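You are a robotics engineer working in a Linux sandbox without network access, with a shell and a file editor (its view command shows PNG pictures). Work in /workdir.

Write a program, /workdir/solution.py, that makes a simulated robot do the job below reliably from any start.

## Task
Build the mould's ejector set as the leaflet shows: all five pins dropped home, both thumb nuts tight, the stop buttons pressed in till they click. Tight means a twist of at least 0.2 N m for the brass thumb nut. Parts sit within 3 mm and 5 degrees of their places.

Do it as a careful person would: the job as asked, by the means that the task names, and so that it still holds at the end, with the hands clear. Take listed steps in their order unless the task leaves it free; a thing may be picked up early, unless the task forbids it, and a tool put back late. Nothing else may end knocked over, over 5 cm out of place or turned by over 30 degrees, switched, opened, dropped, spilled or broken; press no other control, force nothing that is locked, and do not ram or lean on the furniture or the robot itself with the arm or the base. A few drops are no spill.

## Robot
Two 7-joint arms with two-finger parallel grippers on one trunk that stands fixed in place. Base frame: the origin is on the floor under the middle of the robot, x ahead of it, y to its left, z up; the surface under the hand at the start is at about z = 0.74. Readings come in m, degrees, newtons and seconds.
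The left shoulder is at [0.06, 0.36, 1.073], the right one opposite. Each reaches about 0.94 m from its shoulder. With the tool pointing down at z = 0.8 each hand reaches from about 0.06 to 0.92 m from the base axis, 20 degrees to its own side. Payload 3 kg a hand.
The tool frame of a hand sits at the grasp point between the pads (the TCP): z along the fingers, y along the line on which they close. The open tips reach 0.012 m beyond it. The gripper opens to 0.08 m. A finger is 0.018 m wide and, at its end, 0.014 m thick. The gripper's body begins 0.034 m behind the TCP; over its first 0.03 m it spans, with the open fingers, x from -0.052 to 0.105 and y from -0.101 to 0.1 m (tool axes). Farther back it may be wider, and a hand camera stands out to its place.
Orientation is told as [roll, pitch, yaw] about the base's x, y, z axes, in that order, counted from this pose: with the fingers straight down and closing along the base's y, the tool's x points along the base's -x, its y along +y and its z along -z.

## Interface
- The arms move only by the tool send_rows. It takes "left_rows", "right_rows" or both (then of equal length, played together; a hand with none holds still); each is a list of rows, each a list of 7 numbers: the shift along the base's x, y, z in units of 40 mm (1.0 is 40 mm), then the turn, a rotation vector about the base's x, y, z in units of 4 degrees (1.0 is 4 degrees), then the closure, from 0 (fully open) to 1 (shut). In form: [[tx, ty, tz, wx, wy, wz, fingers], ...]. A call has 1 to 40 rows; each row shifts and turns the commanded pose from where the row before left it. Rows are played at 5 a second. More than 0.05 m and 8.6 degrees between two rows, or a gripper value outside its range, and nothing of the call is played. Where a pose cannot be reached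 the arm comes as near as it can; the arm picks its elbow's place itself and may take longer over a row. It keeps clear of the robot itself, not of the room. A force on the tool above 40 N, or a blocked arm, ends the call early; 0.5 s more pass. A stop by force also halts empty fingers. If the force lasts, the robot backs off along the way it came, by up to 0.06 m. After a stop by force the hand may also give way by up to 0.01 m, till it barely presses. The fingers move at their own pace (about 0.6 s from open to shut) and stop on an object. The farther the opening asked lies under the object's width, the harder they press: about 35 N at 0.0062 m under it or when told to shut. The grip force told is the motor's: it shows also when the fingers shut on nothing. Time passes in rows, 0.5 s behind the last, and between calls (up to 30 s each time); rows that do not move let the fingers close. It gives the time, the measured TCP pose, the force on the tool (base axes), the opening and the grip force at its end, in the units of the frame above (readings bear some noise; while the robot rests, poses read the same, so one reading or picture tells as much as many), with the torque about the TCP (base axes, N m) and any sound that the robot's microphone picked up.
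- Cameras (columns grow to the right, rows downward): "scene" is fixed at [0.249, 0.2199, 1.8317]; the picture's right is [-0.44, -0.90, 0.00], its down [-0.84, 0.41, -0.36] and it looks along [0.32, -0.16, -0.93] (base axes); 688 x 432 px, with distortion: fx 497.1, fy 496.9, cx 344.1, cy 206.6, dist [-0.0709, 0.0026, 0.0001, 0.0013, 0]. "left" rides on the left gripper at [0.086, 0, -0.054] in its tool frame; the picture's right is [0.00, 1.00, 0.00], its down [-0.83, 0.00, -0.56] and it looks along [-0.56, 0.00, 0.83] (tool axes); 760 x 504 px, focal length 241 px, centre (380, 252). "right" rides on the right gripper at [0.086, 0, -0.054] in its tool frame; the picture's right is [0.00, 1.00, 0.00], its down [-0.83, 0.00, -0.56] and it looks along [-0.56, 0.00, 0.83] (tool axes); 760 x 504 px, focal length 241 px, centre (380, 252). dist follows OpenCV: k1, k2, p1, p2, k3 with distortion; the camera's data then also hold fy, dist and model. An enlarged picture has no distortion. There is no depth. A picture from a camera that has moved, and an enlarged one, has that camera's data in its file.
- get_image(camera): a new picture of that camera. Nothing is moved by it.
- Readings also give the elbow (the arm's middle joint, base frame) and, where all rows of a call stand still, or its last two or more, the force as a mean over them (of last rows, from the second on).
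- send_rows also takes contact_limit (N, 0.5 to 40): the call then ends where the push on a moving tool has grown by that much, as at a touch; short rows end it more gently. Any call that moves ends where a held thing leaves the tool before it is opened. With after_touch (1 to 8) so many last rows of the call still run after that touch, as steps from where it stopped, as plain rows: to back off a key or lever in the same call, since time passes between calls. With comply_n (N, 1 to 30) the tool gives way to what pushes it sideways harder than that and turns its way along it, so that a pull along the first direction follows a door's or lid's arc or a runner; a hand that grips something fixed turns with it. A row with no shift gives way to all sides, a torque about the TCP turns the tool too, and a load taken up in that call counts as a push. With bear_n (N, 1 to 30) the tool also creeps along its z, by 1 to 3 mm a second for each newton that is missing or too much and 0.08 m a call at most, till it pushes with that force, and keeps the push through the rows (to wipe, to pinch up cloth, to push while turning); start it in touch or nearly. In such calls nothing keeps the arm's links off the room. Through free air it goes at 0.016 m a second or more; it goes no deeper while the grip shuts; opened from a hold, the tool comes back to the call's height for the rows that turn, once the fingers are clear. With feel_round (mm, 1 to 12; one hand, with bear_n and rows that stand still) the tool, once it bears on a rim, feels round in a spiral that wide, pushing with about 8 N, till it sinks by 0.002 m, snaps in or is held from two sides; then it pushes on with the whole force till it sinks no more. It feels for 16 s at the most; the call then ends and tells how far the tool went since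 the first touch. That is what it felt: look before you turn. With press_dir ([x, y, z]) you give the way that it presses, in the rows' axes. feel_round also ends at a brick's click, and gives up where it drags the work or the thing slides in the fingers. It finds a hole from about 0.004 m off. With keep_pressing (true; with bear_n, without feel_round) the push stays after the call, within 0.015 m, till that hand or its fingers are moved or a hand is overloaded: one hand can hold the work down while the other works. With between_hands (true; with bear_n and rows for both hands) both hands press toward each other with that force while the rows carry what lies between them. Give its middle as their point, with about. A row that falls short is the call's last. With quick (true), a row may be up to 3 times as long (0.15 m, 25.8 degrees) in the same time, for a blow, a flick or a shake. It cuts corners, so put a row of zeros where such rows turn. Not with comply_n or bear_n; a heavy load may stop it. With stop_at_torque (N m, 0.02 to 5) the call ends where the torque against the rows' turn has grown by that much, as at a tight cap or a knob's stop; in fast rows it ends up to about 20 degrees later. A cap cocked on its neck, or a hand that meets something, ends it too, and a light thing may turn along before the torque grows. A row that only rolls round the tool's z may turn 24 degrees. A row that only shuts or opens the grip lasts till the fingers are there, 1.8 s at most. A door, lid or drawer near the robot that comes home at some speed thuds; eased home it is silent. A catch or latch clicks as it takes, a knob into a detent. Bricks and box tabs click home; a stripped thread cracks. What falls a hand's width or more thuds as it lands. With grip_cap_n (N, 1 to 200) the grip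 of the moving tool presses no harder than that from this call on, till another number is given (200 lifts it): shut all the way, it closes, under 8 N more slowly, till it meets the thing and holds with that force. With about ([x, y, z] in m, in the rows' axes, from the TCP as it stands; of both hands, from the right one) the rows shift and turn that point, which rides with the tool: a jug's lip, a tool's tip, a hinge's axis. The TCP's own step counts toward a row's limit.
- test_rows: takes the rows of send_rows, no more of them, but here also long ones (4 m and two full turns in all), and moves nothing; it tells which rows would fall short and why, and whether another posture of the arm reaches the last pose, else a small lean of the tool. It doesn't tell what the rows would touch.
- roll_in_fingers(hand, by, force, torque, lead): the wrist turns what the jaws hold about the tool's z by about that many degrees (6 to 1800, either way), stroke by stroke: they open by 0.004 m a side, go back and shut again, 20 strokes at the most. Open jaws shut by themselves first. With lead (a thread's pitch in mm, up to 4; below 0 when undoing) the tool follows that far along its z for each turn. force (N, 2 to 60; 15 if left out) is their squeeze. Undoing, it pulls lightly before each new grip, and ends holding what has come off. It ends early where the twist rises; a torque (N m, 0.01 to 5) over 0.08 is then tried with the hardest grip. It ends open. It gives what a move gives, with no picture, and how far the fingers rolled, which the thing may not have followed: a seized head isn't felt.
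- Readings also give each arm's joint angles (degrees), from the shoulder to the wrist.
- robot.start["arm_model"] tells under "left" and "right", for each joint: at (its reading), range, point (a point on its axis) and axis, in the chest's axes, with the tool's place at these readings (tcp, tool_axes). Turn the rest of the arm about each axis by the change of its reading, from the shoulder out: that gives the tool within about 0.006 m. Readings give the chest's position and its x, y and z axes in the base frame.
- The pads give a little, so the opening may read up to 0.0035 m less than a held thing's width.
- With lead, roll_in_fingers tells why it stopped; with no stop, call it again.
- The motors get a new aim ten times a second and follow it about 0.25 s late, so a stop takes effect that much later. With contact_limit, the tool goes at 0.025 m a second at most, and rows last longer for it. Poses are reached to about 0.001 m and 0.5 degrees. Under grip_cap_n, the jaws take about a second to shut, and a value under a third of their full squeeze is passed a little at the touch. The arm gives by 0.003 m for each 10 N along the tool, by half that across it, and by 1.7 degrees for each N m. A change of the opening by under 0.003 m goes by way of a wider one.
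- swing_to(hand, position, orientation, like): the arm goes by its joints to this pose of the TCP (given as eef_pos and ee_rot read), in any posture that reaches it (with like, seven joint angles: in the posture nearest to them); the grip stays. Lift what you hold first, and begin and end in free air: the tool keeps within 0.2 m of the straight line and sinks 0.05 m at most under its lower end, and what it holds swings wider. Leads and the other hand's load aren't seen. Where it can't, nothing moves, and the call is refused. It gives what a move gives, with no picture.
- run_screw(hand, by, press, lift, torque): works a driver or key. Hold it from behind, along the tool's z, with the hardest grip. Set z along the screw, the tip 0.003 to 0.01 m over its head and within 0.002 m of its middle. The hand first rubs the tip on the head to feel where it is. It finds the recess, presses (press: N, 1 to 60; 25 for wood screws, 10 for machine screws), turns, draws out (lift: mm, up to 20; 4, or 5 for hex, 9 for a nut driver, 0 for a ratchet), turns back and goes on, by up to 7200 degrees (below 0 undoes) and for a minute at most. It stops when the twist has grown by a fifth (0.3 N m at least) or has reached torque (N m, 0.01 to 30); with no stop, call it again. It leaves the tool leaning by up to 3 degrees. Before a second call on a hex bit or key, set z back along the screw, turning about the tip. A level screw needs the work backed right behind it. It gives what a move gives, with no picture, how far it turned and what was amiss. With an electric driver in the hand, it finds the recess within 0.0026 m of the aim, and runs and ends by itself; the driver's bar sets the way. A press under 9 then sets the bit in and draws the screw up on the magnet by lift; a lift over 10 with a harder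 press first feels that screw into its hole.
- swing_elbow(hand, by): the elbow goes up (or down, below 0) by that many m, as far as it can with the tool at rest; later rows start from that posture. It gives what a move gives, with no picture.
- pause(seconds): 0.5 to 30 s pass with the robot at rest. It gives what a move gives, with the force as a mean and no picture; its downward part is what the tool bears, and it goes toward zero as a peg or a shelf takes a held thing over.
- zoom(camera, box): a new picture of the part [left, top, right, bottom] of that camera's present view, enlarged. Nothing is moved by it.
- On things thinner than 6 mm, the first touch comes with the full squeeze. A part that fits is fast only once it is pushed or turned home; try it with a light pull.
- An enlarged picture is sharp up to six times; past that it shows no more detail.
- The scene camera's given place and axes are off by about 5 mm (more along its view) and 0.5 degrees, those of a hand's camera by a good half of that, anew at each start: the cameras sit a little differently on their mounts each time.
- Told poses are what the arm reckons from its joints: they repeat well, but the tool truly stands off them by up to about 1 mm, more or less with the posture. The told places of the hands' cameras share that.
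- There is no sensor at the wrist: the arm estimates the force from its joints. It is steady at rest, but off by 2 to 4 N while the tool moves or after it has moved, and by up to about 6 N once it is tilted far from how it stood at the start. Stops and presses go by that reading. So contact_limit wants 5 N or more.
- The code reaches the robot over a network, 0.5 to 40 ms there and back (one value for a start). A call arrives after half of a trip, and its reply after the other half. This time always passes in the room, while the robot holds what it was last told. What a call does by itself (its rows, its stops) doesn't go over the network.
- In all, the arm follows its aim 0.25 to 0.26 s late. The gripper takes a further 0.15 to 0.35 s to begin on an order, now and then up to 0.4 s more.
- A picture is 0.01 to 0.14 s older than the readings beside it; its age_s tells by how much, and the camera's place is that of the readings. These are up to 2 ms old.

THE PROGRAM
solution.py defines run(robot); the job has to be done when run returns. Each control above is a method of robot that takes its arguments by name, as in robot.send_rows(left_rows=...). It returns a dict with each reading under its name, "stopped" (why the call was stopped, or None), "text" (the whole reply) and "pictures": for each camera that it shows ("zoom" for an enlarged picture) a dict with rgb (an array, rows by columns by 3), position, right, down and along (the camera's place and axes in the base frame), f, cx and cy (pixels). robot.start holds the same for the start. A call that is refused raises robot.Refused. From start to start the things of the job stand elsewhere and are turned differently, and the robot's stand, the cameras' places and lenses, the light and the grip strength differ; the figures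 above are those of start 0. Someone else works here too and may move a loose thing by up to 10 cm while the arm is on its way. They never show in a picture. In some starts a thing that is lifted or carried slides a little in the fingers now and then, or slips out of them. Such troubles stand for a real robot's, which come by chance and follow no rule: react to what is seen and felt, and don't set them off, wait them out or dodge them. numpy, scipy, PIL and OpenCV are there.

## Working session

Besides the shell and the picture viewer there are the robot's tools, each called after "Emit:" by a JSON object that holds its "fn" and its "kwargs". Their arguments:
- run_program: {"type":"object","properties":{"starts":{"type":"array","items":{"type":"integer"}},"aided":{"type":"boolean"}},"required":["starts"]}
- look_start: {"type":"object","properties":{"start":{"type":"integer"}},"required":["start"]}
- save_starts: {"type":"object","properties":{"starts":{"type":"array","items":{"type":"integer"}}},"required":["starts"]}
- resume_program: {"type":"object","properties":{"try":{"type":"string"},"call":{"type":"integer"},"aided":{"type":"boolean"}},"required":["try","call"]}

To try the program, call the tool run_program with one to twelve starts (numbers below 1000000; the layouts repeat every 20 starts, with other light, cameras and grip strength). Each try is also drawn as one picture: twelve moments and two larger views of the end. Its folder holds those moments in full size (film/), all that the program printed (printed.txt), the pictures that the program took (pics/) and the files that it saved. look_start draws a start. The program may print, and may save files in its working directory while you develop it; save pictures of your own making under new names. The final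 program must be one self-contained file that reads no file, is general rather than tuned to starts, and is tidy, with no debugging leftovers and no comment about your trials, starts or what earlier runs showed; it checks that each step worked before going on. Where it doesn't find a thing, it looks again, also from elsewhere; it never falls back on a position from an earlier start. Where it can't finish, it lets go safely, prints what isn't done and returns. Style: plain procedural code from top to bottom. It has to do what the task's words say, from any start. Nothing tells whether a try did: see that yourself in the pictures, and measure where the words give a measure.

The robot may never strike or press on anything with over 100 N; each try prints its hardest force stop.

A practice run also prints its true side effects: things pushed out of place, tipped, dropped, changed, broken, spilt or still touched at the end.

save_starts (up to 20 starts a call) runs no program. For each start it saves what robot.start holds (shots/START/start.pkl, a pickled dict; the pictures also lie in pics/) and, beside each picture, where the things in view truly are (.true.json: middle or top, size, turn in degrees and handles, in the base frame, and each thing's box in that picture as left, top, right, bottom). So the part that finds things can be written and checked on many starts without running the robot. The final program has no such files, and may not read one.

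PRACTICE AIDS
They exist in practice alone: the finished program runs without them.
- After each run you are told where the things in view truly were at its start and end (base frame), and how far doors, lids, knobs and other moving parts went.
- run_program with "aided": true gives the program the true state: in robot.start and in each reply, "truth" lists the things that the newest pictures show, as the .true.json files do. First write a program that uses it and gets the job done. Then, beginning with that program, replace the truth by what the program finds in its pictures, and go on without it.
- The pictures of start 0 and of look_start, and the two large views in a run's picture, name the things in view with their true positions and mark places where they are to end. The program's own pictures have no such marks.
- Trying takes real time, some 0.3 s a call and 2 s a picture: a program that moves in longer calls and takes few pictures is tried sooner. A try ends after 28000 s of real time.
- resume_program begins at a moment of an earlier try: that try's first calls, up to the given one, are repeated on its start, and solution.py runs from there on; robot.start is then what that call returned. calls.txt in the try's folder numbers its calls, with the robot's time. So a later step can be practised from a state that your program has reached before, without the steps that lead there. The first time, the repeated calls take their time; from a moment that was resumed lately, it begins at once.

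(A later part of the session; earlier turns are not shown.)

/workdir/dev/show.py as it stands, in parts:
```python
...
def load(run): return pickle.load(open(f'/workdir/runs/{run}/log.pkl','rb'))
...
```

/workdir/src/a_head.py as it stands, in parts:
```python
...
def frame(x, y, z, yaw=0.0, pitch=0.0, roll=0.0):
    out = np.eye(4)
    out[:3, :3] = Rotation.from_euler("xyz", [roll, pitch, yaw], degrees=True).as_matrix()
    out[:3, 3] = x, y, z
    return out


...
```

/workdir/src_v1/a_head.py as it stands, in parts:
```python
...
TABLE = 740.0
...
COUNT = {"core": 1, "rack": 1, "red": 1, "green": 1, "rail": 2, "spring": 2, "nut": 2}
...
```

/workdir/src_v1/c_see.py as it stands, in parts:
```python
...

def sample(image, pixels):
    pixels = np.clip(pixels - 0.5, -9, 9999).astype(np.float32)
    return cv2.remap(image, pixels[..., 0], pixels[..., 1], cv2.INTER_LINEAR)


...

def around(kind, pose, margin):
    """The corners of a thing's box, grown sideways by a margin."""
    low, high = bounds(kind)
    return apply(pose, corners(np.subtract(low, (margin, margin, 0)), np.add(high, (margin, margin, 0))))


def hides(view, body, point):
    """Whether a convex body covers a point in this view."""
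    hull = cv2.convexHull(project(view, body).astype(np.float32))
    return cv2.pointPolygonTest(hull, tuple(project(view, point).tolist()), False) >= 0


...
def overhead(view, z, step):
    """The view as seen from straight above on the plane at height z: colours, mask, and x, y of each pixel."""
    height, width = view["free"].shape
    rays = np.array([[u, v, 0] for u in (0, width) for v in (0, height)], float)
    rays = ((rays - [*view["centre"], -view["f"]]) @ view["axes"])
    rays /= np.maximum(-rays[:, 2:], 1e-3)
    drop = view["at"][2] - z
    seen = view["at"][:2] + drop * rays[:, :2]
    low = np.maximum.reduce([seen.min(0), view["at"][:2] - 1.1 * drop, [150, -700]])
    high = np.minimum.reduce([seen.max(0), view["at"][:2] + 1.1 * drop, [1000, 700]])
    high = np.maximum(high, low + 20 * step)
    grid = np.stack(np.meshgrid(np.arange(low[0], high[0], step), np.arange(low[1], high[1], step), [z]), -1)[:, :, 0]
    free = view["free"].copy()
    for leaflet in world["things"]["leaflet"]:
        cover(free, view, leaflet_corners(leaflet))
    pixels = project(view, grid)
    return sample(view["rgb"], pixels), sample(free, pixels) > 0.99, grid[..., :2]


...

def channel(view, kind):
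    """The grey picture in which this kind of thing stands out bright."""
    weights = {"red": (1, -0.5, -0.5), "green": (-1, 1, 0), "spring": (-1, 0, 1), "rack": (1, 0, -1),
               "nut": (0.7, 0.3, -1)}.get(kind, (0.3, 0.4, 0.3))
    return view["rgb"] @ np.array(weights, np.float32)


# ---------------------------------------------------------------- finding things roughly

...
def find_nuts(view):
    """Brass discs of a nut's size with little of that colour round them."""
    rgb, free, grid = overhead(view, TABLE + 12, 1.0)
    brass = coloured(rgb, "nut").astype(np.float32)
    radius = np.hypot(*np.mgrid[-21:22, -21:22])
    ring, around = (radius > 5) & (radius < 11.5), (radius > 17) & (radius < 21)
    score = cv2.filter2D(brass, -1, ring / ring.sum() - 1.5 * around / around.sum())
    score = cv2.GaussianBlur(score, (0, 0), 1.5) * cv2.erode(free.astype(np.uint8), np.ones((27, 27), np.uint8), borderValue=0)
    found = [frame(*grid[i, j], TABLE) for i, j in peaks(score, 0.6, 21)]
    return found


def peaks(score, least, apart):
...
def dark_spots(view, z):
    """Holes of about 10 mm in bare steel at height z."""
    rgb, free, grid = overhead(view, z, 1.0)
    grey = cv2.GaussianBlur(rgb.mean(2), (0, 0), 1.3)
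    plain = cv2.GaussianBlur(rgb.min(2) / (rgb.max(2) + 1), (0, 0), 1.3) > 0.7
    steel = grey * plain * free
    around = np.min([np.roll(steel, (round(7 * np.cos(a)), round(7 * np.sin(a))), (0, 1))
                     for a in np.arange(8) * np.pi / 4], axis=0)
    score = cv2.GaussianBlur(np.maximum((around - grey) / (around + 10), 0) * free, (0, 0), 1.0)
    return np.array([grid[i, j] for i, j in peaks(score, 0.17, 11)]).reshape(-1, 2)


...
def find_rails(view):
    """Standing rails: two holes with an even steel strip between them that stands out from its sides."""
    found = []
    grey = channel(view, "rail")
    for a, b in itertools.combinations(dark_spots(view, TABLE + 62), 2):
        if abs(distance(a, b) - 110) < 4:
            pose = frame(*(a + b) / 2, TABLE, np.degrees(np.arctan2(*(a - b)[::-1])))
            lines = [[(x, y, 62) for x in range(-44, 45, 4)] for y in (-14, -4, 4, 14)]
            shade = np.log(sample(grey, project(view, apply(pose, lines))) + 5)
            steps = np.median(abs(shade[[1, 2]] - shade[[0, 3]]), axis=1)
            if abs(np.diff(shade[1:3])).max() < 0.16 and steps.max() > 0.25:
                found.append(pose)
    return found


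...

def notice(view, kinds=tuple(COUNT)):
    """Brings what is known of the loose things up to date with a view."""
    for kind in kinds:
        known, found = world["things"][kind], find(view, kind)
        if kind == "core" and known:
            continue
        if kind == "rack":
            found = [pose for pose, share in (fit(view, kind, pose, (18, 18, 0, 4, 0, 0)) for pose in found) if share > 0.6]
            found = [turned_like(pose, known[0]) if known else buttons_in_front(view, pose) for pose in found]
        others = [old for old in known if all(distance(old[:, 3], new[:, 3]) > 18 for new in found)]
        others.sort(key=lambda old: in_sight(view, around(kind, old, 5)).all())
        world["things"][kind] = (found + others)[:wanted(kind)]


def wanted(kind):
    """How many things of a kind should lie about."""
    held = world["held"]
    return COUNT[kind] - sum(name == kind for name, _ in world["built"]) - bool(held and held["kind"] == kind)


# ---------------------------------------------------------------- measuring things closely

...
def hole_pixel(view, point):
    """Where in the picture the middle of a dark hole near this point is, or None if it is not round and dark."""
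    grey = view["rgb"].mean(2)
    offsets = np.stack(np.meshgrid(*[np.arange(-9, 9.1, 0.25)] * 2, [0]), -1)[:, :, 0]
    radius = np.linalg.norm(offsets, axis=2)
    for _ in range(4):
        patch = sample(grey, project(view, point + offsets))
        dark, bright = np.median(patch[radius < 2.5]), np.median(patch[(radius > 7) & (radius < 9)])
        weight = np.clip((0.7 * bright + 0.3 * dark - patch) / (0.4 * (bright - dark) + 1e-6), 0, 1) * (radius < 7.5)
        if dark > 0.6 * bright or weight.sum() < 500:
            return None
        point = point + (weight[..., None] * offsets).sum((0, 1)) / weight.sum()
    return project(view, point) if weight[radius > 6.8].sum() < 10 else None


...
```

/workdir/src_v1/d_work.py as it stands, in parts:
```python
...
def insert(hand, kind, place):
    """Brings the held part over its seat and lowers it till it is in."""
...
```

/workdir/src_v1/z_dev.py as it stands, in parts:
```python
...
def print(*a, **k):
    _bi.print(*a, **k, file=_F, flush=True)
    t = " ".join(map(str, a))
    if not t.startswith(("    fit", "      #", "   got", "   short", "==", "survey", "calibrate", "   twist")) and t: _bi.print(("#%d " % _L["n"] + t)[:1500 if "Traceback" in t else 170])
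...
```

View /workdir/pics/m.png

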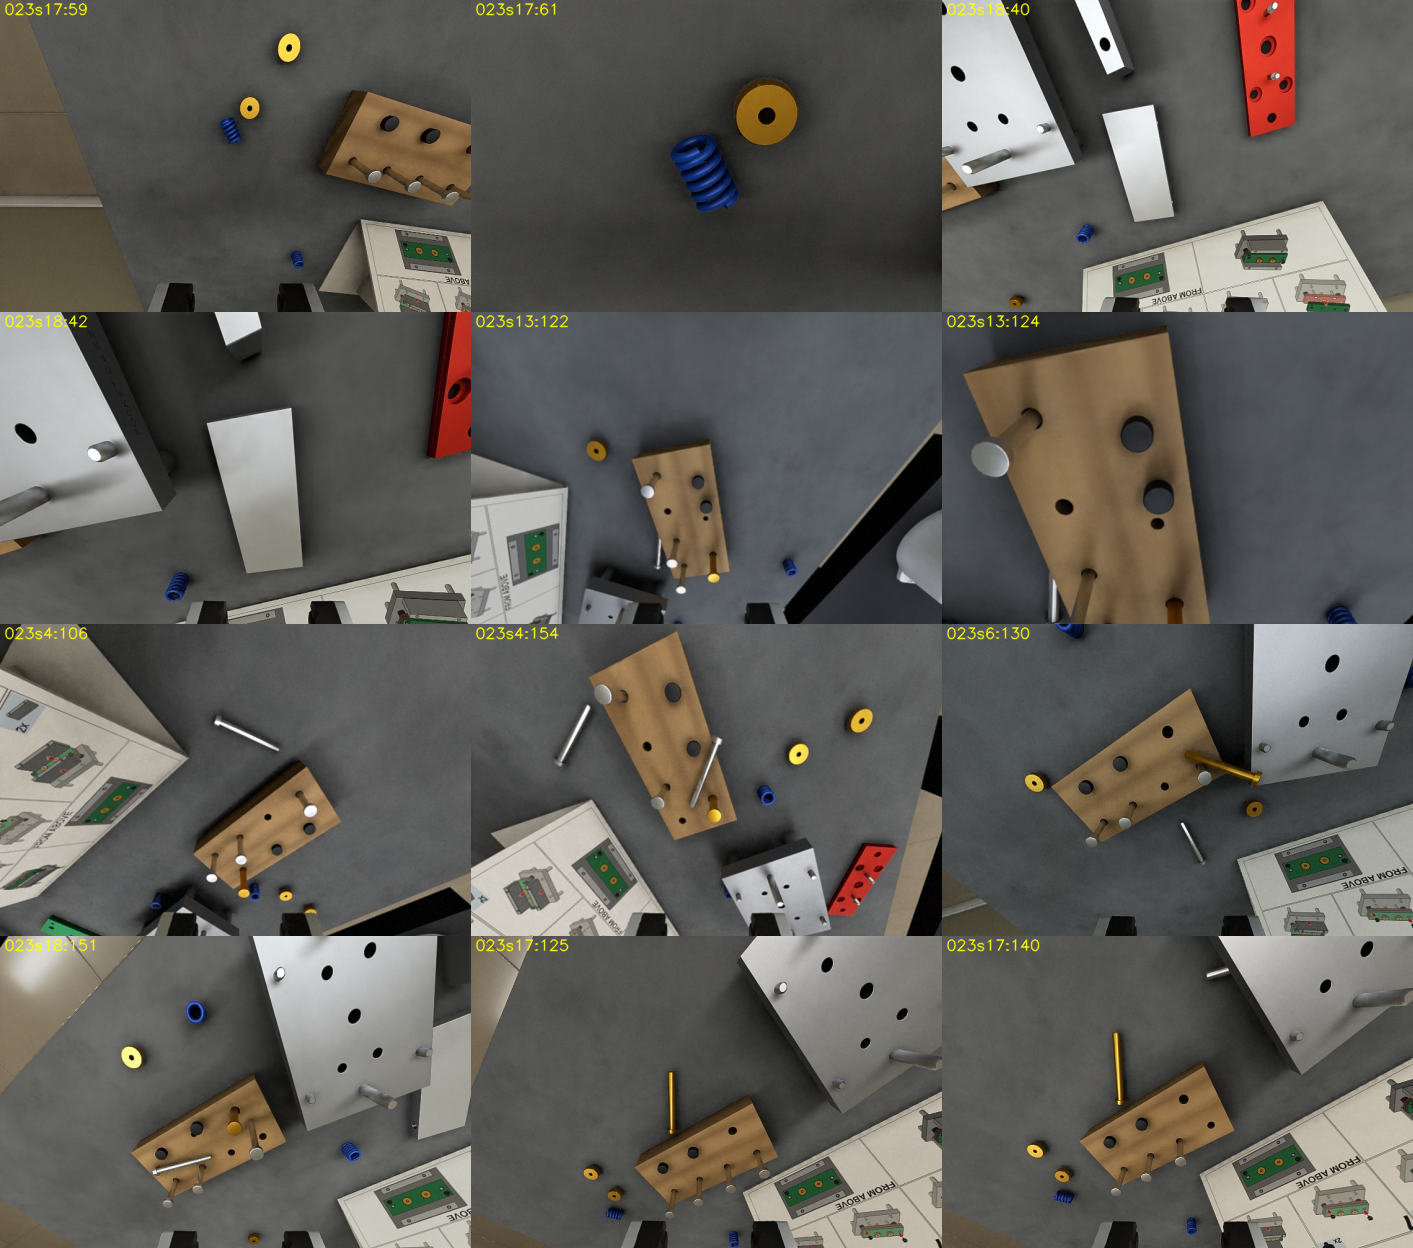

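```bash
cd /workdir && grep -A1 -h "SLIP" runs/*/detail.txt | cut -c1-200; grep -l SLIP runs/*/detail.txt; grep -h "slipped\|left the tool" runs/*/printed.txt | cut -c1-200 | head -30
```

```text
   SLIP #38 the spring slipped out of the fingers [ 404. -286.  768.    0.   -0.   -0.] [ 404. -286.  793.    0.   -0.   -0.]
      truth die spring [0.405, -0.286, 0.755] 68.0 0 [0.74, 0.77]
--
   SLIP #75 the red slipped out of the fingers [542. 160. 794. -89.   0.  -0.] [491. -31. 942. -99.   0.  -0.]
      truth red retainer plate [0.527, 0.102, 0.757] -2.0 0 [0.74, 0.775]
--
   SLIP #78 the red slipped out of the fingers [690. 191. 794. -87.   0.   0.] [690. 189. 942. -87.   0.  -0.]
      truth red retainer plate [0.695, 0.191, 0.757] 2.0 0 [0.74, 0.775]
--
   SLIP #37 the spring slipped out of the fingers [ 620. -343.  793.   10.   -0.    0.] [ 563. -142.  907.   11.   -0.   -0.]
      truth die spring [0.495, -0.078, 0.755] 112.0 0 [0.74, 0.77]
--
   SLIP #201 the spring slipped out of the fingers [ 529. -459.  793.    0.    0.    0.] [ 607. -226.  905.    2.    0.    0.]
      truth die spring [0.62, -0.365, 0.749] -57.0 90 [0.736, 0.763]
--
   SLIP #591 the rail slipped out of the fingers [309. 511. 803.  50.  12.   0.] [309. 512. 827.  50.  12.   0.]
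      truth spacer rail [0.317, 0.519, 0.771] -132.0 0 [0.74, 0.802]
--
   SLIP #615 the rail slipped out of the fingers [654. 471. 826.  15.  -0.   0.] [580.  87. 899. -37.  -0.   0.]
      truth spacer rail [0.607, 0.232, 0.771] 162.0 0 [0.74, 0.802]
--
   SLIP #636 the rail slipped out of the fingers [607. 232. 801. -18.  -0.  -0.] [608. 233. 826. -18.  -0.  -0.]
      truth spacer rail [0.606, 0.231, 0.771] 162.0 0 [0.74, 0.802]
runs/021_start5/detail.txt
runs/024_start26/detail.txt
runs/024_start32/detail.txt
runs/024_start36/detail.txt
runs/025_start22/detail.txt
runs/025_start34/detail.txt
runs/025_start39/detail.txt
lifted 600.0 [0.5375, -0.2338, 0.8171] [0.1, -0.2, -0.1] F [0.8, 0.7, 0.9] T [-0.11, 0.03, -0.19] w 0.0 27.0 ['stops so far: 3, the hardest at 40 N', 'stopped in row 3 (right hand): the held thing lef
Trying again: the spring slipped out of the fingers
      #67 send_rows stopped in row 2 (right hand): the held thing left the tool; the commanded pose is now the measured one
      #245 send_rows stopped in row 7 (left hand): the held thing left the tool; the commanded pose is now the measured one
Trying again: the green slipped out of the fingers
Trying again: the nut slipped out of the fingers
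      #335 send_rows stopped in row 7 (right hand): the held thing left the tool; the commanded pose is now the measured one
Trying again: the nut slipped out of the fingers
      #365 send_rows heard: thud | stopped in row 9 (right hand): the held thing left the tool; the commanded pose is now the measured one
Trying again: the rail slipped out of the fingers
#38    SLIP #38 the spring slipped out of the fingers [ 404. -286.  768.    0.   -0.   -0.] [ 404. -286.  793.    0.   -0.   -0.]
#41 Trying again: the spring slipped out of the fingers
#75    SLIP #75 the red slipped out of the fingers [542. 160. 794. -89.   0.  -0.] [491. -31. 942. -99.   0.  -0.]
#78 Trying again: the red slipped out of the fingers
#78    SLIP #78 the red slipped out of the fingers [690. 191. 794. -87.   0.   0.] [690. 189. 942. -87.   0.  -0.]
#81 Trying again: the red slipped out of the fingers
#37    SLIP #37 the spring slipped out of the fingers [ 620. -343.  793.   10.   -0.    0.] [ 563. -142.  907.   11.   -0.   -0.]
#40 Trying again: the spring slipped out of the fingers
#201    SLIP #201 the spring slipped out of the fingers [ 529. -459.  793.    0.    0.    0.] [ 607. -226.  905.    2.    0.    0.]
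#204 Trying again: the spring slipped out of the fingers
#591    SLIP #591 the rail slipped out of the fingers [309. 511. 803.  50.  12.   0.] [309. 512. 827.  50.  12.   0.]
#594 Trying again: the rail slipped out of the fingers
#615    SLIP #615 the rail slipped out of the fingers [654. 471. 826.  15.  -0.   0.] [580.  87. 899. -37.  -0.   0.]
#618 Trying again: the rail slipped out of the fingers
#636    SLIP #636 the rail slipped out of the fingers [607. 232. 801. -18.  -0.  -0.] [608. 233. 826. -18.  -0.  -0.]
#639 Trying again: the rail slipped out of the fingers
```

```bash
cd /workdir && sed -n 1,140p runs/024_start24/detail.txt | cut -c1-190
```

```text
    fit #3 rack [3.1  0.57 0.  ] [0.   0.   0.02] share 1.00 [ 593.4 -240.9  740. ] 0.3s
    fit #8 rack [ 0.61 -1.42  0.  ] [0.   0.   0.25] share 0.89 [ 593.3 -240.   740. ] 0.3s
    fit #10 rack [-1.5   1.03  0.  ] [ 0.    0.   -0.18] share 0.84 [ 593.4 -238.5  740. ] 0.3s
survey #10 {'core': [(507, 12, 97)], 'rack': [(593, -239, -87)], 'red': [(351, 73, 68)], 'green': [(602, 255, 10)], 'rail': [(414, 483, -60), (698, 371, -24)], 'spring': [(610, 5, 0), (492, 
calibrate left [  1.95  -0.36  -0.08   0.09  -0.01  -0.29 506.54  13.57  97.42] rms 0.06 20
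calibrate right [  0.8    1.09   2.99  -0.17   0.07  -0.1  507.53  14.12  97.52] rms 0.06 20
== spring (70, 0, 813.0)  #31 t=61
    fit #33 spring [-1.15 -0.2   0.  ] [0. 0. 0.] share 0.56 [612.4   3.8 740. ] 0.1s
    fit #35 spring [-1.28 -0.65  0.  ] [0. 0. 0.] share 0.38 [611.1   3.1 740. ] 0.1s
   got #39 right [612.2   3.5 794.4  10.   12.2  -0.1] w 19.5
    fit #41 core [-0.04 -0.25 -0.49] [0.   0.   0.05] share 0.96 [507.8  14.1 739.5] 0.2s
    fit #42 spring held [-0.  0.  0.] [ 0.  0. -0.] share 0.00 [498.3  83.7 878.1] 0.0s
   short 0.4 False [-1.2, -1.6, 6.9]
== spring (-70, 0, 813.0)  #47 t=84
    fit #49 rack [0.76 8.77 0.  ] [ 0.  0. -0.] share 0.95 [ 595.9 -239.1  740. ] 0.2s
    fit #49 spring [-0.17 -1.04  0.  ] [0. 0. 0.] share 0.53 [ 495.5 -155.6  740. ] 0.1s
    fit #51 spring [-0.28  0.69  0.  ] [0. 0. 0.] share 0.59 [ 495.3 -154.9  740. ] 0.1s
   got #55 right [ 495.7 -156.3  794.7   49.8  -24.1    0.3] w 18.2
    fit #57 core [ 0.24 -0.16 -0.06] [0.   0.   0.04] share 0.74 [507.6  14.4 739.9] 0.3s
    fit #58 spring held [ 0. -0.  0.] [0. 0. 0.] share 0.00 [515.9 -54.8 878.6] 0.0s
   short -0.0 False [0.1, 0.0, 5.5]
== red (0, 0, 843.0)  #65 t=110
    fit #68 red [-0.01  1.26  0.  ] [ 0.    0.   -0.13] share 0.89 [353.5  70.5 740. ] 0.2s
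    fit #70 red [-0.33  0.01  0.  ] [0.   0.   0.11] share 0.95 [353.3  70.2 740. ] 0.1s
   got #75 left [353.3  70.8 793.4 -21.5   0.    0. ] w 59.7
    fit #77 core [-0.55  0.47 -1.36] [ 0.    0.   -0.06] share 0.97 [507.1  13.5 738.6] 0.3s
    fit #79 red held [ 0.75  0.02 -0.26] [ 0.14 -0.08  0.08] share 0.98 [506.   13.6 877.4] 0.3s
   short 1.1 True [2.6, 0.7, -2.2]
== pin (40, 17, 767.0)  #88 t=144
    fit #91 rack [8.58 1.02 0.  ] [0.   0.   0.14] share 0.92 [ 596.  -238.9  740. ] 0.2s
    fit #91 rack [-0.  0.  0.] [0. 0. 0.] share 0.92 [ 596.  -238.9  740. ] 0.2s
    fit #93 pin [ 0.03 -1.74  0.  ] [0. 0. 0.] share 0.76 [ 617.9 -212.7  746. ] 0.1s
   got #97 right [ 618.7 -212.8  867.7  -36.8    0.2   -0.2] w 7.3
    fit #99 red [ 0.26 -0.05 -0.12] [ 0.    0.   -0.01] share 0.91 [507.5  14.4 842.9] 0.2s
    fit #100 pin held [-0.82  0.06  0.18] [-0.    0.02 -0.  ] share 0.86 [486.3  51.8 867. ] 0.0s
   short 0.5 False [-0.1, 0.6, 1.4]
== pin (40, -17, 767.0)  #109 t=178
    fit #111 rack [13.07  1.29  0.  ] [ 0.    0.   -0.04] share 0.95 [ 596.1 -238.5  740. ] 0.2s
    fit #111 rack [0. 0. 0.] [0. 0. 0.] share 0.95 [ 596.1 -238.5  740. ] 0.2s
    fit #113 pin [ 0.29 -1.57  0.  ] [0. 0. 0.] share 0.92 [ 615.5 -162.7  746. ] 0.1s
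   got #118 right [ 615.8 -162.4  868.1  -16.6    0.2    0.1] w 7.3
    fit #120 red [ 0.63 -0.54 -0.25] [ 0.    0.   -0.05] share 0.89 [508.   14.8 842.8] 0.2s
    fit #121 pin held [-1.58 -0.13  0.78] [0.   0.62 0.  ] share 0.93 [519.7  56.9 866.3] 0.0s
   short 0.1 False [-0.3, 0.5, 0.9]
== pin (-40, 17, 767.0)  #127 t=204
    fit #129 rack [-9.31  1.24  0.  ] [0.   0.   0.02] share 0.92 [ 596.2 -239.1  740. ] 0.2s
    fit #129 rack [ 0. -0.  0.] [ 0.  0. -0.] share 0.92 [ 596.2 -239.1  740. ] 0.2s
    fit #131 pin [-0.07 -1.32  0.  ] [0. 0. 0.] share 0.89 [ 621.1 -262.7  746. ] 0.1s
   got #137 right [ 621.  -262.8  867.8   43.2    0.2    0.3] w 7.3
    fit #139 red [ 0.33 -0.3  -0.06] [0.   0.   0.04] share 0.84 [507.8  14.5 842.9] 0.3s
    fit #140 pin held [-1.84 -0.09  1.08] [0.   0.64 0.  ] share 0.93 [496.6 -27.1 866.5] 0.0s
   short 0.4 False [0.0, 1.1, 0.6]
== pin (-40, -17, 767.0)  #147 t=231
    fit #149 rack [-15.28   1.37   0.  ] [0.   0.   0.08] share 0.95 [ 596.1 -238.9  740. ] 0.2s
    fit #149 rack [ 0. -0.  0.] [ 0.  0. -0.] share 0.95 [ 596.1 -238.9  740. ] 0.2s
    fit #151 pin [ 0.28 -1.48  0.  ] [0. 0. 0.] share 0.86 [ 623.7 -312.8  746. ] 0.1s
   got #155 right [ 623.6 -312.5  867.4   32.8    0.1   -0. ] w 7.3
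    fit #157 red [ 0.75 -1.01 -0.22] [ 0.    0.   -0.46] share 0.85 [508.4  15.  842.8] 0.3s
    fit #158 pin held [-1.81 -0.11  0.82] [-0.    0.65 -0.  ] share 0.77 [530.9 -23.9 866. ] 0.0s
   short 0.1 False [-1.2, 1.2, 1.5]
== sprue (0, 0, 767.0)  #164 t=257
    fit #166 rack [ 2.33 -0.57  0.  ] [0.   0.   0.04] share 1.00 [ 595.9 -238.8  740. ] 0.2s
    fit #166 rack [0. 0. 0.] [0. 0. 0.] share 1.00 [ 595.9 -238.8  740. ] 0.2s
    fit #168 sprue [-0.02 -1.21  0.  ] [0. 0. 0.] share 0.81 [ 566.5 -180.2  746. ] 0.1s
   got #172 right [ 566.3 -179.8  867.1  -26.9    0.2    0.2] w 9.2
    fit #174 red [ 0.85 -0.34  0.11] [0.   0.   0.32] share 0.82 [507.7  15.  843.1] 0.3s
    fit #175 sprue held [-1.28 -0.21  1.  ] [0.   1.12 0.  ] share 0.72 [508.4  13.3 866.5] 0.0s
   short -0.7 False [0.4, 0.3, 0.2]
== green (0, 0, 855.0)  #181 t=283
    fit #184 green [-2.08  0.13  0.  ] [0.   0.   0.01] share 1.00 [601.1 250.4 740. ] 0.2s
    fit #186 green [-0.03  0.18  0.  ] [0.   0.   0.02] share 0.97 [601.1 250.6 740. ] 0.2s
   got #191 left [600.4 250.7 779.8   9.6  -0.2  -0.1] w 53.8
    fit #193 red [-0.25  0.28 -0.31] [ 0.    0.   -0.03] share 0.65 [507.3  13.8 842.7] 0.2s
    fit #195 green held [ 0.24  0.   -0.36] [-0.03 -0.06 -0.01] share 1.00 [506.9  14.  890.2] 0.2s
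   short 0.3 False [-0.8, 0.7, 3.4]
== nut (27, 0, 867.0)  #206 t=319
    fit #209 nut [-0.3  -0.65  0.  ] [0. 0. 0.] share 0.52 [ 462.3 -217.4  740. ] 0.1s
    fit #211 nut [0.9  1.07 0.  ] [0. 0. 0.] share 0.54 [ 463.2 -216.3  740. ] 0.1s
   got #215 right [ 463.9 -215.7  781.6    0.5    0.1   -0.1] w 23.8
    fit #217 green [0.08 0.13 0.45] [0.   0.   0.14] share 0.79 [507.4  14.2 855.4] 0.2s
    fit #218 nut held [0. 0. 0.] [ 0.  0. -0.] share 0.00 [503.2  41.1 890.1] 0.0s
   short -0.7 True [0.1, 1.4, 1.0]
   twist [0.12 0.1  0.17 0.12 0.24 0.14 0.04 0.   0.05 0.13 0.34 0.34 0.12 0.11 0.2  0.35]
== nut (-27, 0, 867.0)  #281 t=446
    fit #283 nut [1.07 0.21 0.  ] [0. 0. 0.] share 0.52 [ 374.1 -211.3  740. ] 0.1s
    fit #285 nut [-1.02  0.17  0.  ] [0. 0. 0.] share 0.45 [ 373.1 -211.1  740. ] 0.1s
   got #290 right [ 373.2 -210.2  781.7  129.9   -0.1   -0.1] w 23.8
    fit #292 green [-0.2  -0.07  0.07] [ 0.    0.   -0.35] share 0.88 [507.6  13.9 855.1] 0.3s
    fit #293 nut held [-0.  0.  0.] [-0.  0. -0.] share 0.00 [511.8 -13.2 888.6] 0.0s
   short -0.4 True [-0.8, 1.0, -0.1]
   twist [ 0.01  0.01  0.06 -0.01  0.33  0.12  0.32  0.21  0.26  0.27  0.26  0.31  0.22  0.01 -0.06  0.13]
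== button (73, -16.5, 858.0)  #348 t=561
    fit #350 rack [-2.29  0.27  0.  ] [ 0.    0.   -0.08] share 1.00 [ 595.9 -238.8  740. ] 0.2s
    fit #350 rack [-0. -0.  0.] [0. 0. 0.] share 1.00 [ 595.9 -238.8  740. ] 0.2s
    fit #352 button [ 0.22 -0.94  0.  ] [0. 0. 0.] share 0.58 [ 570.2 -245.4  771. ] 0.1s
   got #356 right [ 570.  -245.5  819.4  123.     0.2    0.1] w 14.9
    fit #358 green [-0.51  0.07  0.29] [ 0.    0.   -0.36] share 0.92 [507.5  13.6 855.3] 0.2s
    fit #359 button held [-1.67 -0.12  1.06] [-0.    0.02  0.  ] share 0.75 [516.4  89.3 878.2] 0.1s
      #365 send_rows heard: snap
   short -0.5 False [-1.8, -1.6, 5.5]
== button (-73, 16.5, 858.0)  #369 t=587
    fit #371 rack [-2.13 -1.01  0.  ] [0.   0.   0.01] share 1.00 [ 595.9 -238.9  740. ] 0.2s
    fit #371 rack [-0. -0.  0.] [ 0.  0. -0.] share 1.00 [ 595.9 -238.9  740. ] 0.2s
    fit #373 button [ 0.54 -1.06  0.  ] [ 0.  0. -0.] share 0.62 [ 573.2 -300.8  771. ] 0.1s
   got #379 right [ 573.7 -300.6  819.7   23.     0.     0.2] w 14.5
    fit #381 green [-0.44  0.19  0.64] [ 0.    0.   -0.41] share 0.59 [507.4  13.7 855.6] 0.2s
    fit #382 button held [ 0.  0. -0.] [0. 0. 0.] share 0.00 [500.3 -60.2 879.2] 0.0s
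      #389 send_rows heard: snap
   short -1.0 False [-3.1, -1.2, 5.3]
== rail (0, 55, 813.0)  #393 t=615
    fit #396 rail [0.44 0.43 0.  ] [0.   0.   0.19] share 0.99 [696.2 372.9 740. ] 0.2s
    fit #398 rail [ 0.18 -0.06  0.  ] [ 0.  0. -0.] share 0.96 [696.4 372.8 740. ] 0.1s
   got #402 left [696.8 372.9 825.8 -23.4   0.2  -0.2] w 17.8
    fit #404 core [-0.86  0.5  -0.91] [ 0.    0.   -0.07] share 0.82 [507.1  13.2 739.1] 0.3s
    fit #406 rail held [-0.22 -0.    0.51] [-0.01 -0.43 -0.01] share 0.96 [452.3   5.5 837.8] 0.2s
   short 0.3 True [0.7, -0.2, -3.6]
== rail (0, -55, 813.0)  #414 t=647
    fit #416 rail [ 0.47 -0.02  0.  ] [ 0.    0.   -0.26] share 1.00 [411.7 484.1 740. ] 0.2s
    fit #418 rail [ 0.12 -0.05  0.  ] [ 0.    0.   -0.02] share 1.00 [411.7 483.9 740. ] 0.1s
   got #422 left [411.6 484.3 826.  -59.9  -0.2   0. ] w 17.8
    fit #424 core [-1.04  1.12 -0.55] [ 0.    0.   -0.12] share 0.48 [506.6  12.9 739.4] 0.3s
    fit #426 rail held [-0.22  0.01  0.45] [ 0.07 -0.23  0.11] share 0.95 [560.6  20.5 839.1] 0.2s
   short 0.2 True [0.5, 1.8, -4.0]
calls 438 cpu 31 built 15
```

```bash
cd /workdir && python3 - <<'E'
import glob,cv2,numpy as np,pickle,sys
sys.path.insert(0,'dev')
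def pic(run,n):
    L=pickle.load(open(f'/workdir/runs/{run}/log.pkl','rb'))
    fs=sorted((f for f in glob.glob(f'/workdir/runs/{run}/pics/*.png') if not f.split('/')[-1].startswith('000_')),key=lambda f:int(f.split('/')[-1].split('_')[0]))
    order=[e[1] for e in L['log'] if e[0]=='call' and e[2] in('zoom','get_image')]
    return cv2.imread(fs[len(fs)-len(order)+order.index(n)]),order
a,o=pic('023_start18',40); print(o)
b,_=pic('023_start18',42)
c,_=pic('023_start18',200)
A=cv2.resize(a[150:380,200:440],None,fx=3,fy=3,interpolation=cv2.INTER_CUBIC)
g=lambda im:(255*(im/255.)**0.6).astype(np.uint8)
out=np.zeros((1010,1480,3),np.uint8); out[:690,:720]=g(A); out[:504,720:]=g(b); out[504:1008,720:]=g(c)
cv2.imwrite('pics/m.png',out)
E
ls runs/019_start3/ runs/019_start3/film
```

```text
[3, 5, 8, 10, 13, 15, 17, 19, 22, 24, 26, 28, 30, 32, 40, 42, 44, 46, 55, 57, 59, 61, 70, 72, 74, 76, 85, 87, 89, 91, 100, 102, 104, 106, 117, 119, 121, 123, 136, 138, 140, 142, 151, 153, 155, 157, 169, 171, 174, 176, 184, 186, 188, 190, 198, 200]
runs/019_start3/:
calls.txt
film
film.png
log.pkl
pics
printed.txt
solution.py

runs/019_start3/film:
00_0s.png
01_37s.png
02_67s.png
03_104s.png
04_145s.png
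05_183s.png
06_260s.png
07_323s.png
08_602s.png
09_931s.png
10_1033s.png
11_1186s.png
```

View /workdir/pics/m.png

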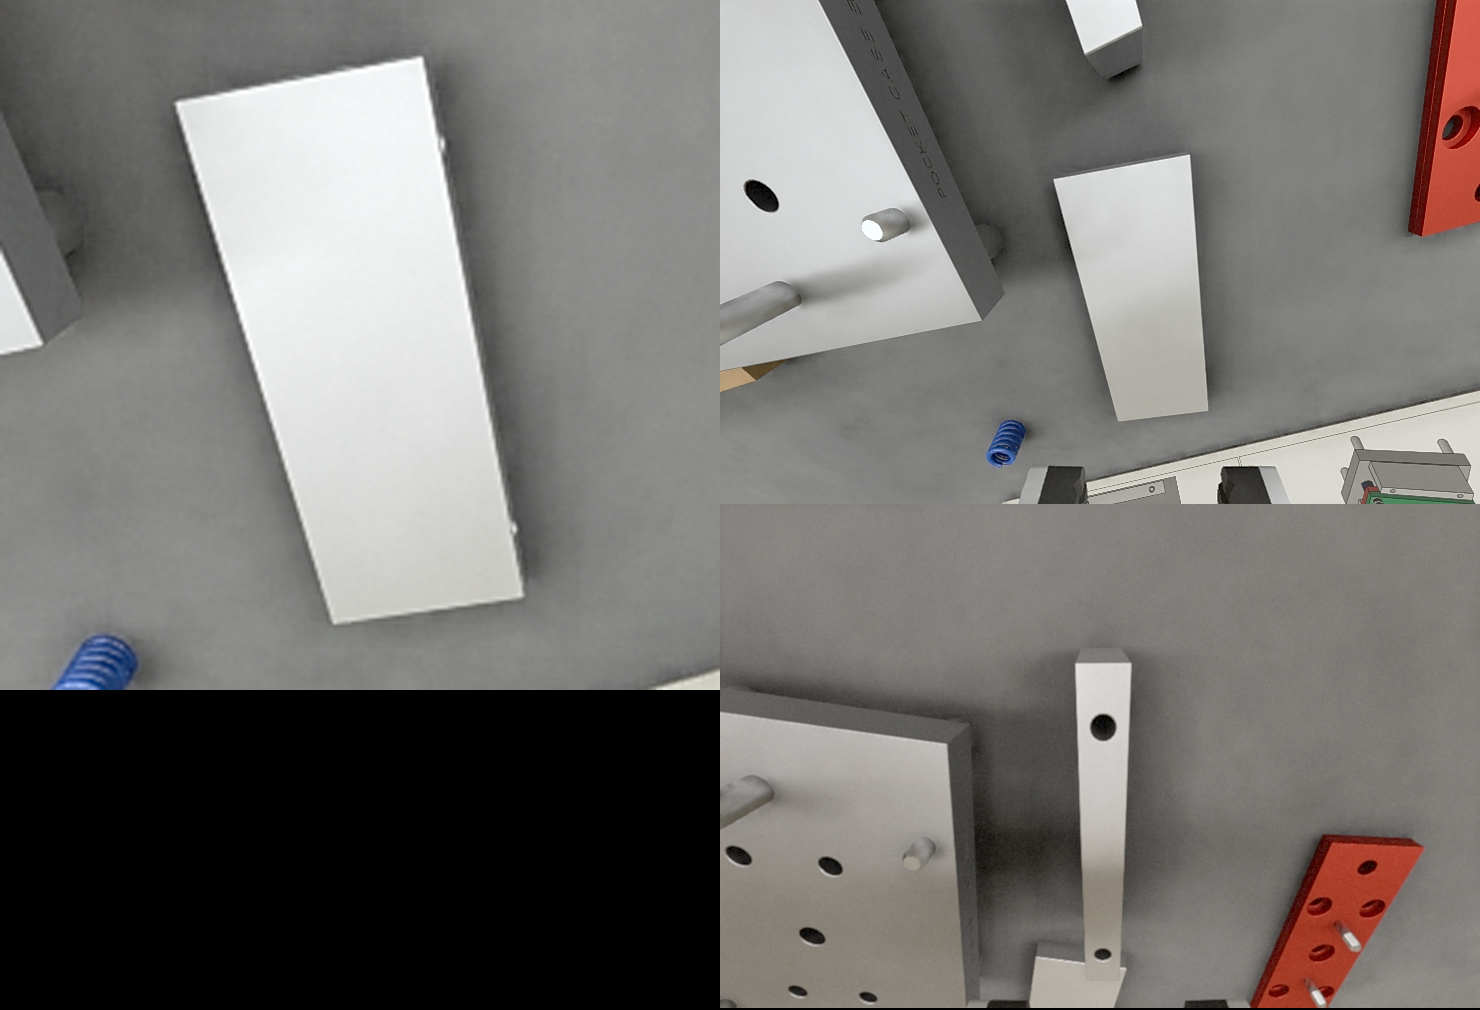

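```bash
cd /workdir && python3 - <<'E'
s=open('src/c_see.py').read()

# --- around now lives with the hand
a=s.index('def around(kind, pose, margin):'); b=s.index('def hides(')
s=s[:a]+s[b:]
a=s.index('def wanted(kind):'); b=s.index('# ---------------------------------------------------------------- measuring things closely')
s=s[:a]+s[b:]

s=s.replace('''def sample(image, pixels):''','''def toward(view, pixel, z):
    """The point at height z that a pixel shows."""
    ray = np.r_[pixel - view["centre"], view["f"]] @ view["axes"]
    return view["at"] + ray * (z - view["at"][2]) / min(ray[2], -1e-3)


def sample(image, pixels):''')

a=s.index('    height, width = view["free"].shape\n    rays'); b=s.index('    low = np.maximum.reduce([seen.min(0)')
s=s[:a]+'''    height, width = view["free"].shape
    seen = np.array([toward(view, (u, v), z)[:2] for u in (0, width) for v in (0, height)])
    drop = view["at"][2] - z
'''+s[b:]

a=s.index('def channel(view, kind):'); b=s.index('# ---------------------------------------------------------------- finding things roughly')
s=s[:a]+s[b:]
s=s.replace('    grey = channel(view, "rail")\n','    grey = view["rgb"].mean(2)\n')

s=s.replace('''    ring, around = (radius > 5) & (radius < 11.5), (radius > 17) & (radius < 21)
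    score = cv2.filter2D(brass, -1, ring / ring.sum() - 1.5 * around / around.sum())''','''    ring, outside = (radius > 5) & (radius < 11.5), (radius > 17) & (radius < 21)
    score = cv2.filter2D(brass, -1, ring / ring.sum() - 1.5 * outside / outside.sum())''')
s=s.replace('''    found = [frame(*grid[i, j], TABLE) for i, j in peaks(score, 0.6, 21)]
    return found
''','''    return [frame(*grid[i, j], TABLE) for i, j in peaks(score, 0.6, 21)]
''')
s=s.replace('''    around = np.min([np.roll(steel, (round(7 * np.cos(a)), round(7 * np.sin(a))), (0, 1))
                     for a in np.arange(8) * np.pi / 4], axis=0)
    score = cv2.GaussianBlur(np.maximum((around - grey) / (around + 10), 0) * free, (0, 0), 1.0)''','''    rim = np.min([np.roll(steel, (round(7 * np.cos(a)), round(7 * np.sin(a))), (0, 1))
                  for a in np.arange(8) * np.pi / 4], axis=0)
    score = cv2.GaussianBlur(np.maximum((rim - grey) / (rim + 10), 0) * free, (0, 0), 1.0)''')
s=s.replace('def notice(view, kinds=tuple(COUNT)):','def notice(view, kinds=FREE_STANDING):')
open('src/c_see.py','w').write(s)
E
grep -n "def " src/c_see.py
```

```text
3:def camera_view(picture, tool, correction):
11:def project(view, points):
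16:def toward(view, pixel, z):
22:def sample(image, pixels):
27:def cover(mask, view, points):
33:def develop(hand, picture, tool, opening):
48:def look(hand, points=None):
63:def hides(view, body, point):
69:def leaflet_corners(pose):
73:def overhead(view, z, step):
89:def in_sight(view, points):
94:def coloured(rgb, kind):
104:def blobs(view, kind, z, step=1.0):
121:def find_slabs(view, kind, base=TABLE):
129:def find_springs(view):
134:def find_nuts(view):
145:def peaks(score, least, apart):
154:def dark_spots(view, z):
166:def find_core(view):
181:def find_rails(view):
196:def find_leaflet(views):
220:def find(view, kind):
233:def turned_like(pose, other):
238:def buttons_in_front(view, rack):
246:def notice(view, kinds=FREE_STANDING):
262:def edges(kind, eye):
267:    def line(a, b, count):
271:    def rim(x, y, z, radius, count, middle=0.0, span=360.0):
275:    def flanks(radius, z0, z1, count):
310:def hole_pixel(view, point):
325:def slopes(view, blur):
332:def steepness(gradients, pixels, normals):
337:def fit(view, kind, pose, spans, about=None, hidden=()):
357:    def pixels_at(shifts):
390:        def misses(values):
```

```bash
cd /workdir && cat dev/x_feel.py; grep -h "twist feel\|feel" runs/025_start24/detail.txt | cut -c1-260 | head -40; cat dev/reach.py
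```

```text
# ---- reach map and feel_round experiment
_rng = np.random.default_rng(1)
def insert(hand, kind, place):
    handling, held = HANDLING[kind], world["held"]
    lowest = seat(place) @ frame(0, 0, handling["drop"])
    tool = best_turn(hand, kind, lowest, inverse(held["grip"]), handling["loose"], obstacles(), pose_now(hand)[3])[1]
    turn = inverse(lowest) @ tool @ held["grip"]
    def tool_at(goal, rise):
        return pose_of(hand, goal @ frame(0, 0, rise) @ turn @ inverse(held["grip"]))
    spot = tool_at(seat(place), handling["entry"] + 12)
    travel(hand, spot)
    goal = aim(hand, kind, place) if kind in ROUND else seat(place)
    rng = np.random.default_rng(_L["n"] + int(goal[0, 3]))
    ang = rng.uniform(0, 6.28); r = rng.uniform(2, 3.3)
    for attempt, (dx, dy) in enumerate([(r * np.cos(ang), r * np.sin(ang)), (0, 0), (0, 0), (0.7, 0), (-0.7, 0), (0, 0.7), (0, -0.7), (1.4, 0), (-1.4, 0)]):
        measure_grip(hand)
        nudge = [dx, dy, 0, 0, 0, 0]
        start, end = tool_at(goal, handling["entry"] + 3) + nudge, tool_at(goal, handling["drop"]) + nudge
        glide(hand, start)
        settle(hand, start, held["grip"][:3, 3])
        now = pose_now(hand)
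        glide(hand, raised(now, end[2] - (0 if kind in ("pin", "sprue") else 3)), step=4, contact_limit=8)
        short = pose_now(hand)[2] - end[2]
        print("   short", kind, attempt, round(dx, 1), round(dy, 1), round(short, 1))
        if short < {"button": 6, "nut": 2.5}.get(kind, 3):
            return goal
        if attempt == 0:
            t0 = world["reading"]["clock"]
            stay(hand, 3, bear_n=8, feel_round=4)
            print("   short feel", kind, (pose_now(hand) - end + nudge).round(1), "t %.1f" % (world["reading"]["clock"] - t0), world["reading"][hand + "_contact_force"])
            measure_grip(hand)
            if pose_now(hand)[2] - end[2] < {"button": 6, "nut": 2.5}.get(kind, 3):
                return goal
        glide(hand, raised(pose_now(hand), start[2] + 6), step=12)
    raise Trouble("the %s does not go in" % kind)

def _map():
    out = []
    hand = "left"
    travel(hand, np.array([480, 250, 1000, 0, 0, 0.]))
    rng = np.random.default_rng(int(world["things"]["core"][0][0, 3] * 100))
    for k in range(150):
        r, az = rng.uniform(220, 850), rng.uniform(-70, 40)
        p = np.array([60 + r * np.cos(np.radians(az)), 360 + r * np.sin(np.radians(az)), rng.choice([757, 800, 870])])
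        if p[0] < 260: continue
        pose = np.array([*p, middle_yaw(hand, p) + rng.uniform(-170, 170), rng.choice([0, 25, -25, 45, -45, 45, -45, 62, -62]), 0])
        rows = [row for row in rows_along(hand, [pose_now(hand), raised(pose, pose[2] + 80), pose], 150, 30) if any(row[:6])]
        t = world["robot"].test_rows(**{hand + "_rows": rows[:40]})["text"]
        out.append((pose, t))
    _pk.dump(out, open("map.pkl", "wb"))
_b2 = build
def build(kind, place):
    if not world.get("did"):
        world["did"] = True; _map()
    _b2(kind, place)
   short feel spring [-0.8 -0.   0.3 -0.1 -1.4  0.4] t 8.6 [0.3, 0.1, 0.4]
   short feel spring [-0.5  2.3 30.  -0.1  3.2  0.1] t 4.9 [1.2, -1.0, 2.8]
   short feel red [-1.  -0.6 -0.1 -0.4  0.2 -0.3] t 4.6 [2.6, 0.0, -4.5]
   short feel pin [ 1.9 -1.4 -3.2  0.  -0.9  1. ] t 11.5 [-0.1, 0.0, 1.3]
   short feel pin [-0.1  1.  -3.   0.2  0.3 -0. ] t 6.9 [-0.4, 0.3, 0.9]
   short feel pin [-1.7 -0.6 -2.6  0.1 -0.2 -0.1] t 10.7 [0.1, 2.0, 1.1]
   short feel sprue [-0.6  0.7 -3.1  0.2  0.4 -0.1] t 8.9 [-0.9, 0.0, 2.2]
   short feel nut [ 1.2 -0.2 -0.2  0.1  0.1  0.2] t 9.8 [0.4, 2.1, 0.5]
   short feel nut [ 0.9  0.4 -0.5  0.3  0.   0.5] t 7.0 [-1.5, 0.0, 1.4]
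   short feel button [-0.6  0.2 -0.6 -0.1  0.   0.3] t 6.7 [-0.9, 0.2, 1.0]
   short feel button [ 1.1 -0.  -1.5 -0.2 -0.4  0. ] t 4.4 [-0.6, 0.6, -0.8]
   short feel rail [ 0.5 -0.7 -0.2 -0.4  0.7 -0.8] t 4.7 [-1.3, -1.1, -5.9]
import pickle,glob,re,numpy as np,sys,collections
exec(open('/workdir/src/a_head.py').read()); exec(open('/workdir/src/b_hand.py').read())
np.set_printoptions(precision=0,suppress=True,linewidth=200)
def unit(v): return v/np.linalg.norm(v)
def joints(hand,tool):
    flange=apply(tool,(0,0,-207))-(60,360*SIDE[hand],1073); z=tool[:3,2]
    arm=unit(flange)
    for _ in range(4):
        offset=unit(arm-(arm@z)*z); wrist=flange-88*offset; L=np.linalg.norm(wrist); w=wrist/L
        up=unit(np.array([0,0,1.])-w[2]*w)
        b=np.arccos(np.clip((392.8**2+L*L-326.6**2)/(2*392.8*L),-1,1))+np.radians(12.1)
        arm=np.cos(b)*w-np.sin(b)*up
    bend=np.degrees(np.arccos(arm@z)); 
    twist=np.degrees(np.arctan2(offset@tool[:3,1],-offset@tool[:3,0]))
    n=np.cross(w,up); a6=unit(np.cross(arm,z)); roll=np.degrees(np.arctan2(np.cross(-n,a6)@arm,-n@a6))
    return L,roll,bend,twist
if __name__=='__main__':
    D=[x for f in glob.glob('/workdir/runs/025*/map.pkl') for x in pickle.load(open(f,'rb'))]
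    c=collections.Counter(); rows=[]
    for pose,t in D:
        ok='fall short' not in t
        why=re.sub(r'[-\d.]+','#',t)[:170]; c[why]+=1
        j=joints('left',tool_of(pose)); tw=pose[3]-middle_yaw('left',pose)
        rows.append((ok,pose[4],tw,*j,strain('left',tool_of(pose))<np.inf,t))
    for k,v in c.most_common(8): print(v,k)
    print(len(rows),sum(r[0] for r in rows))
    pickle.dump(rows,open('/workdir/dev/reach.pkl','wb'))
    import matplotlib
```

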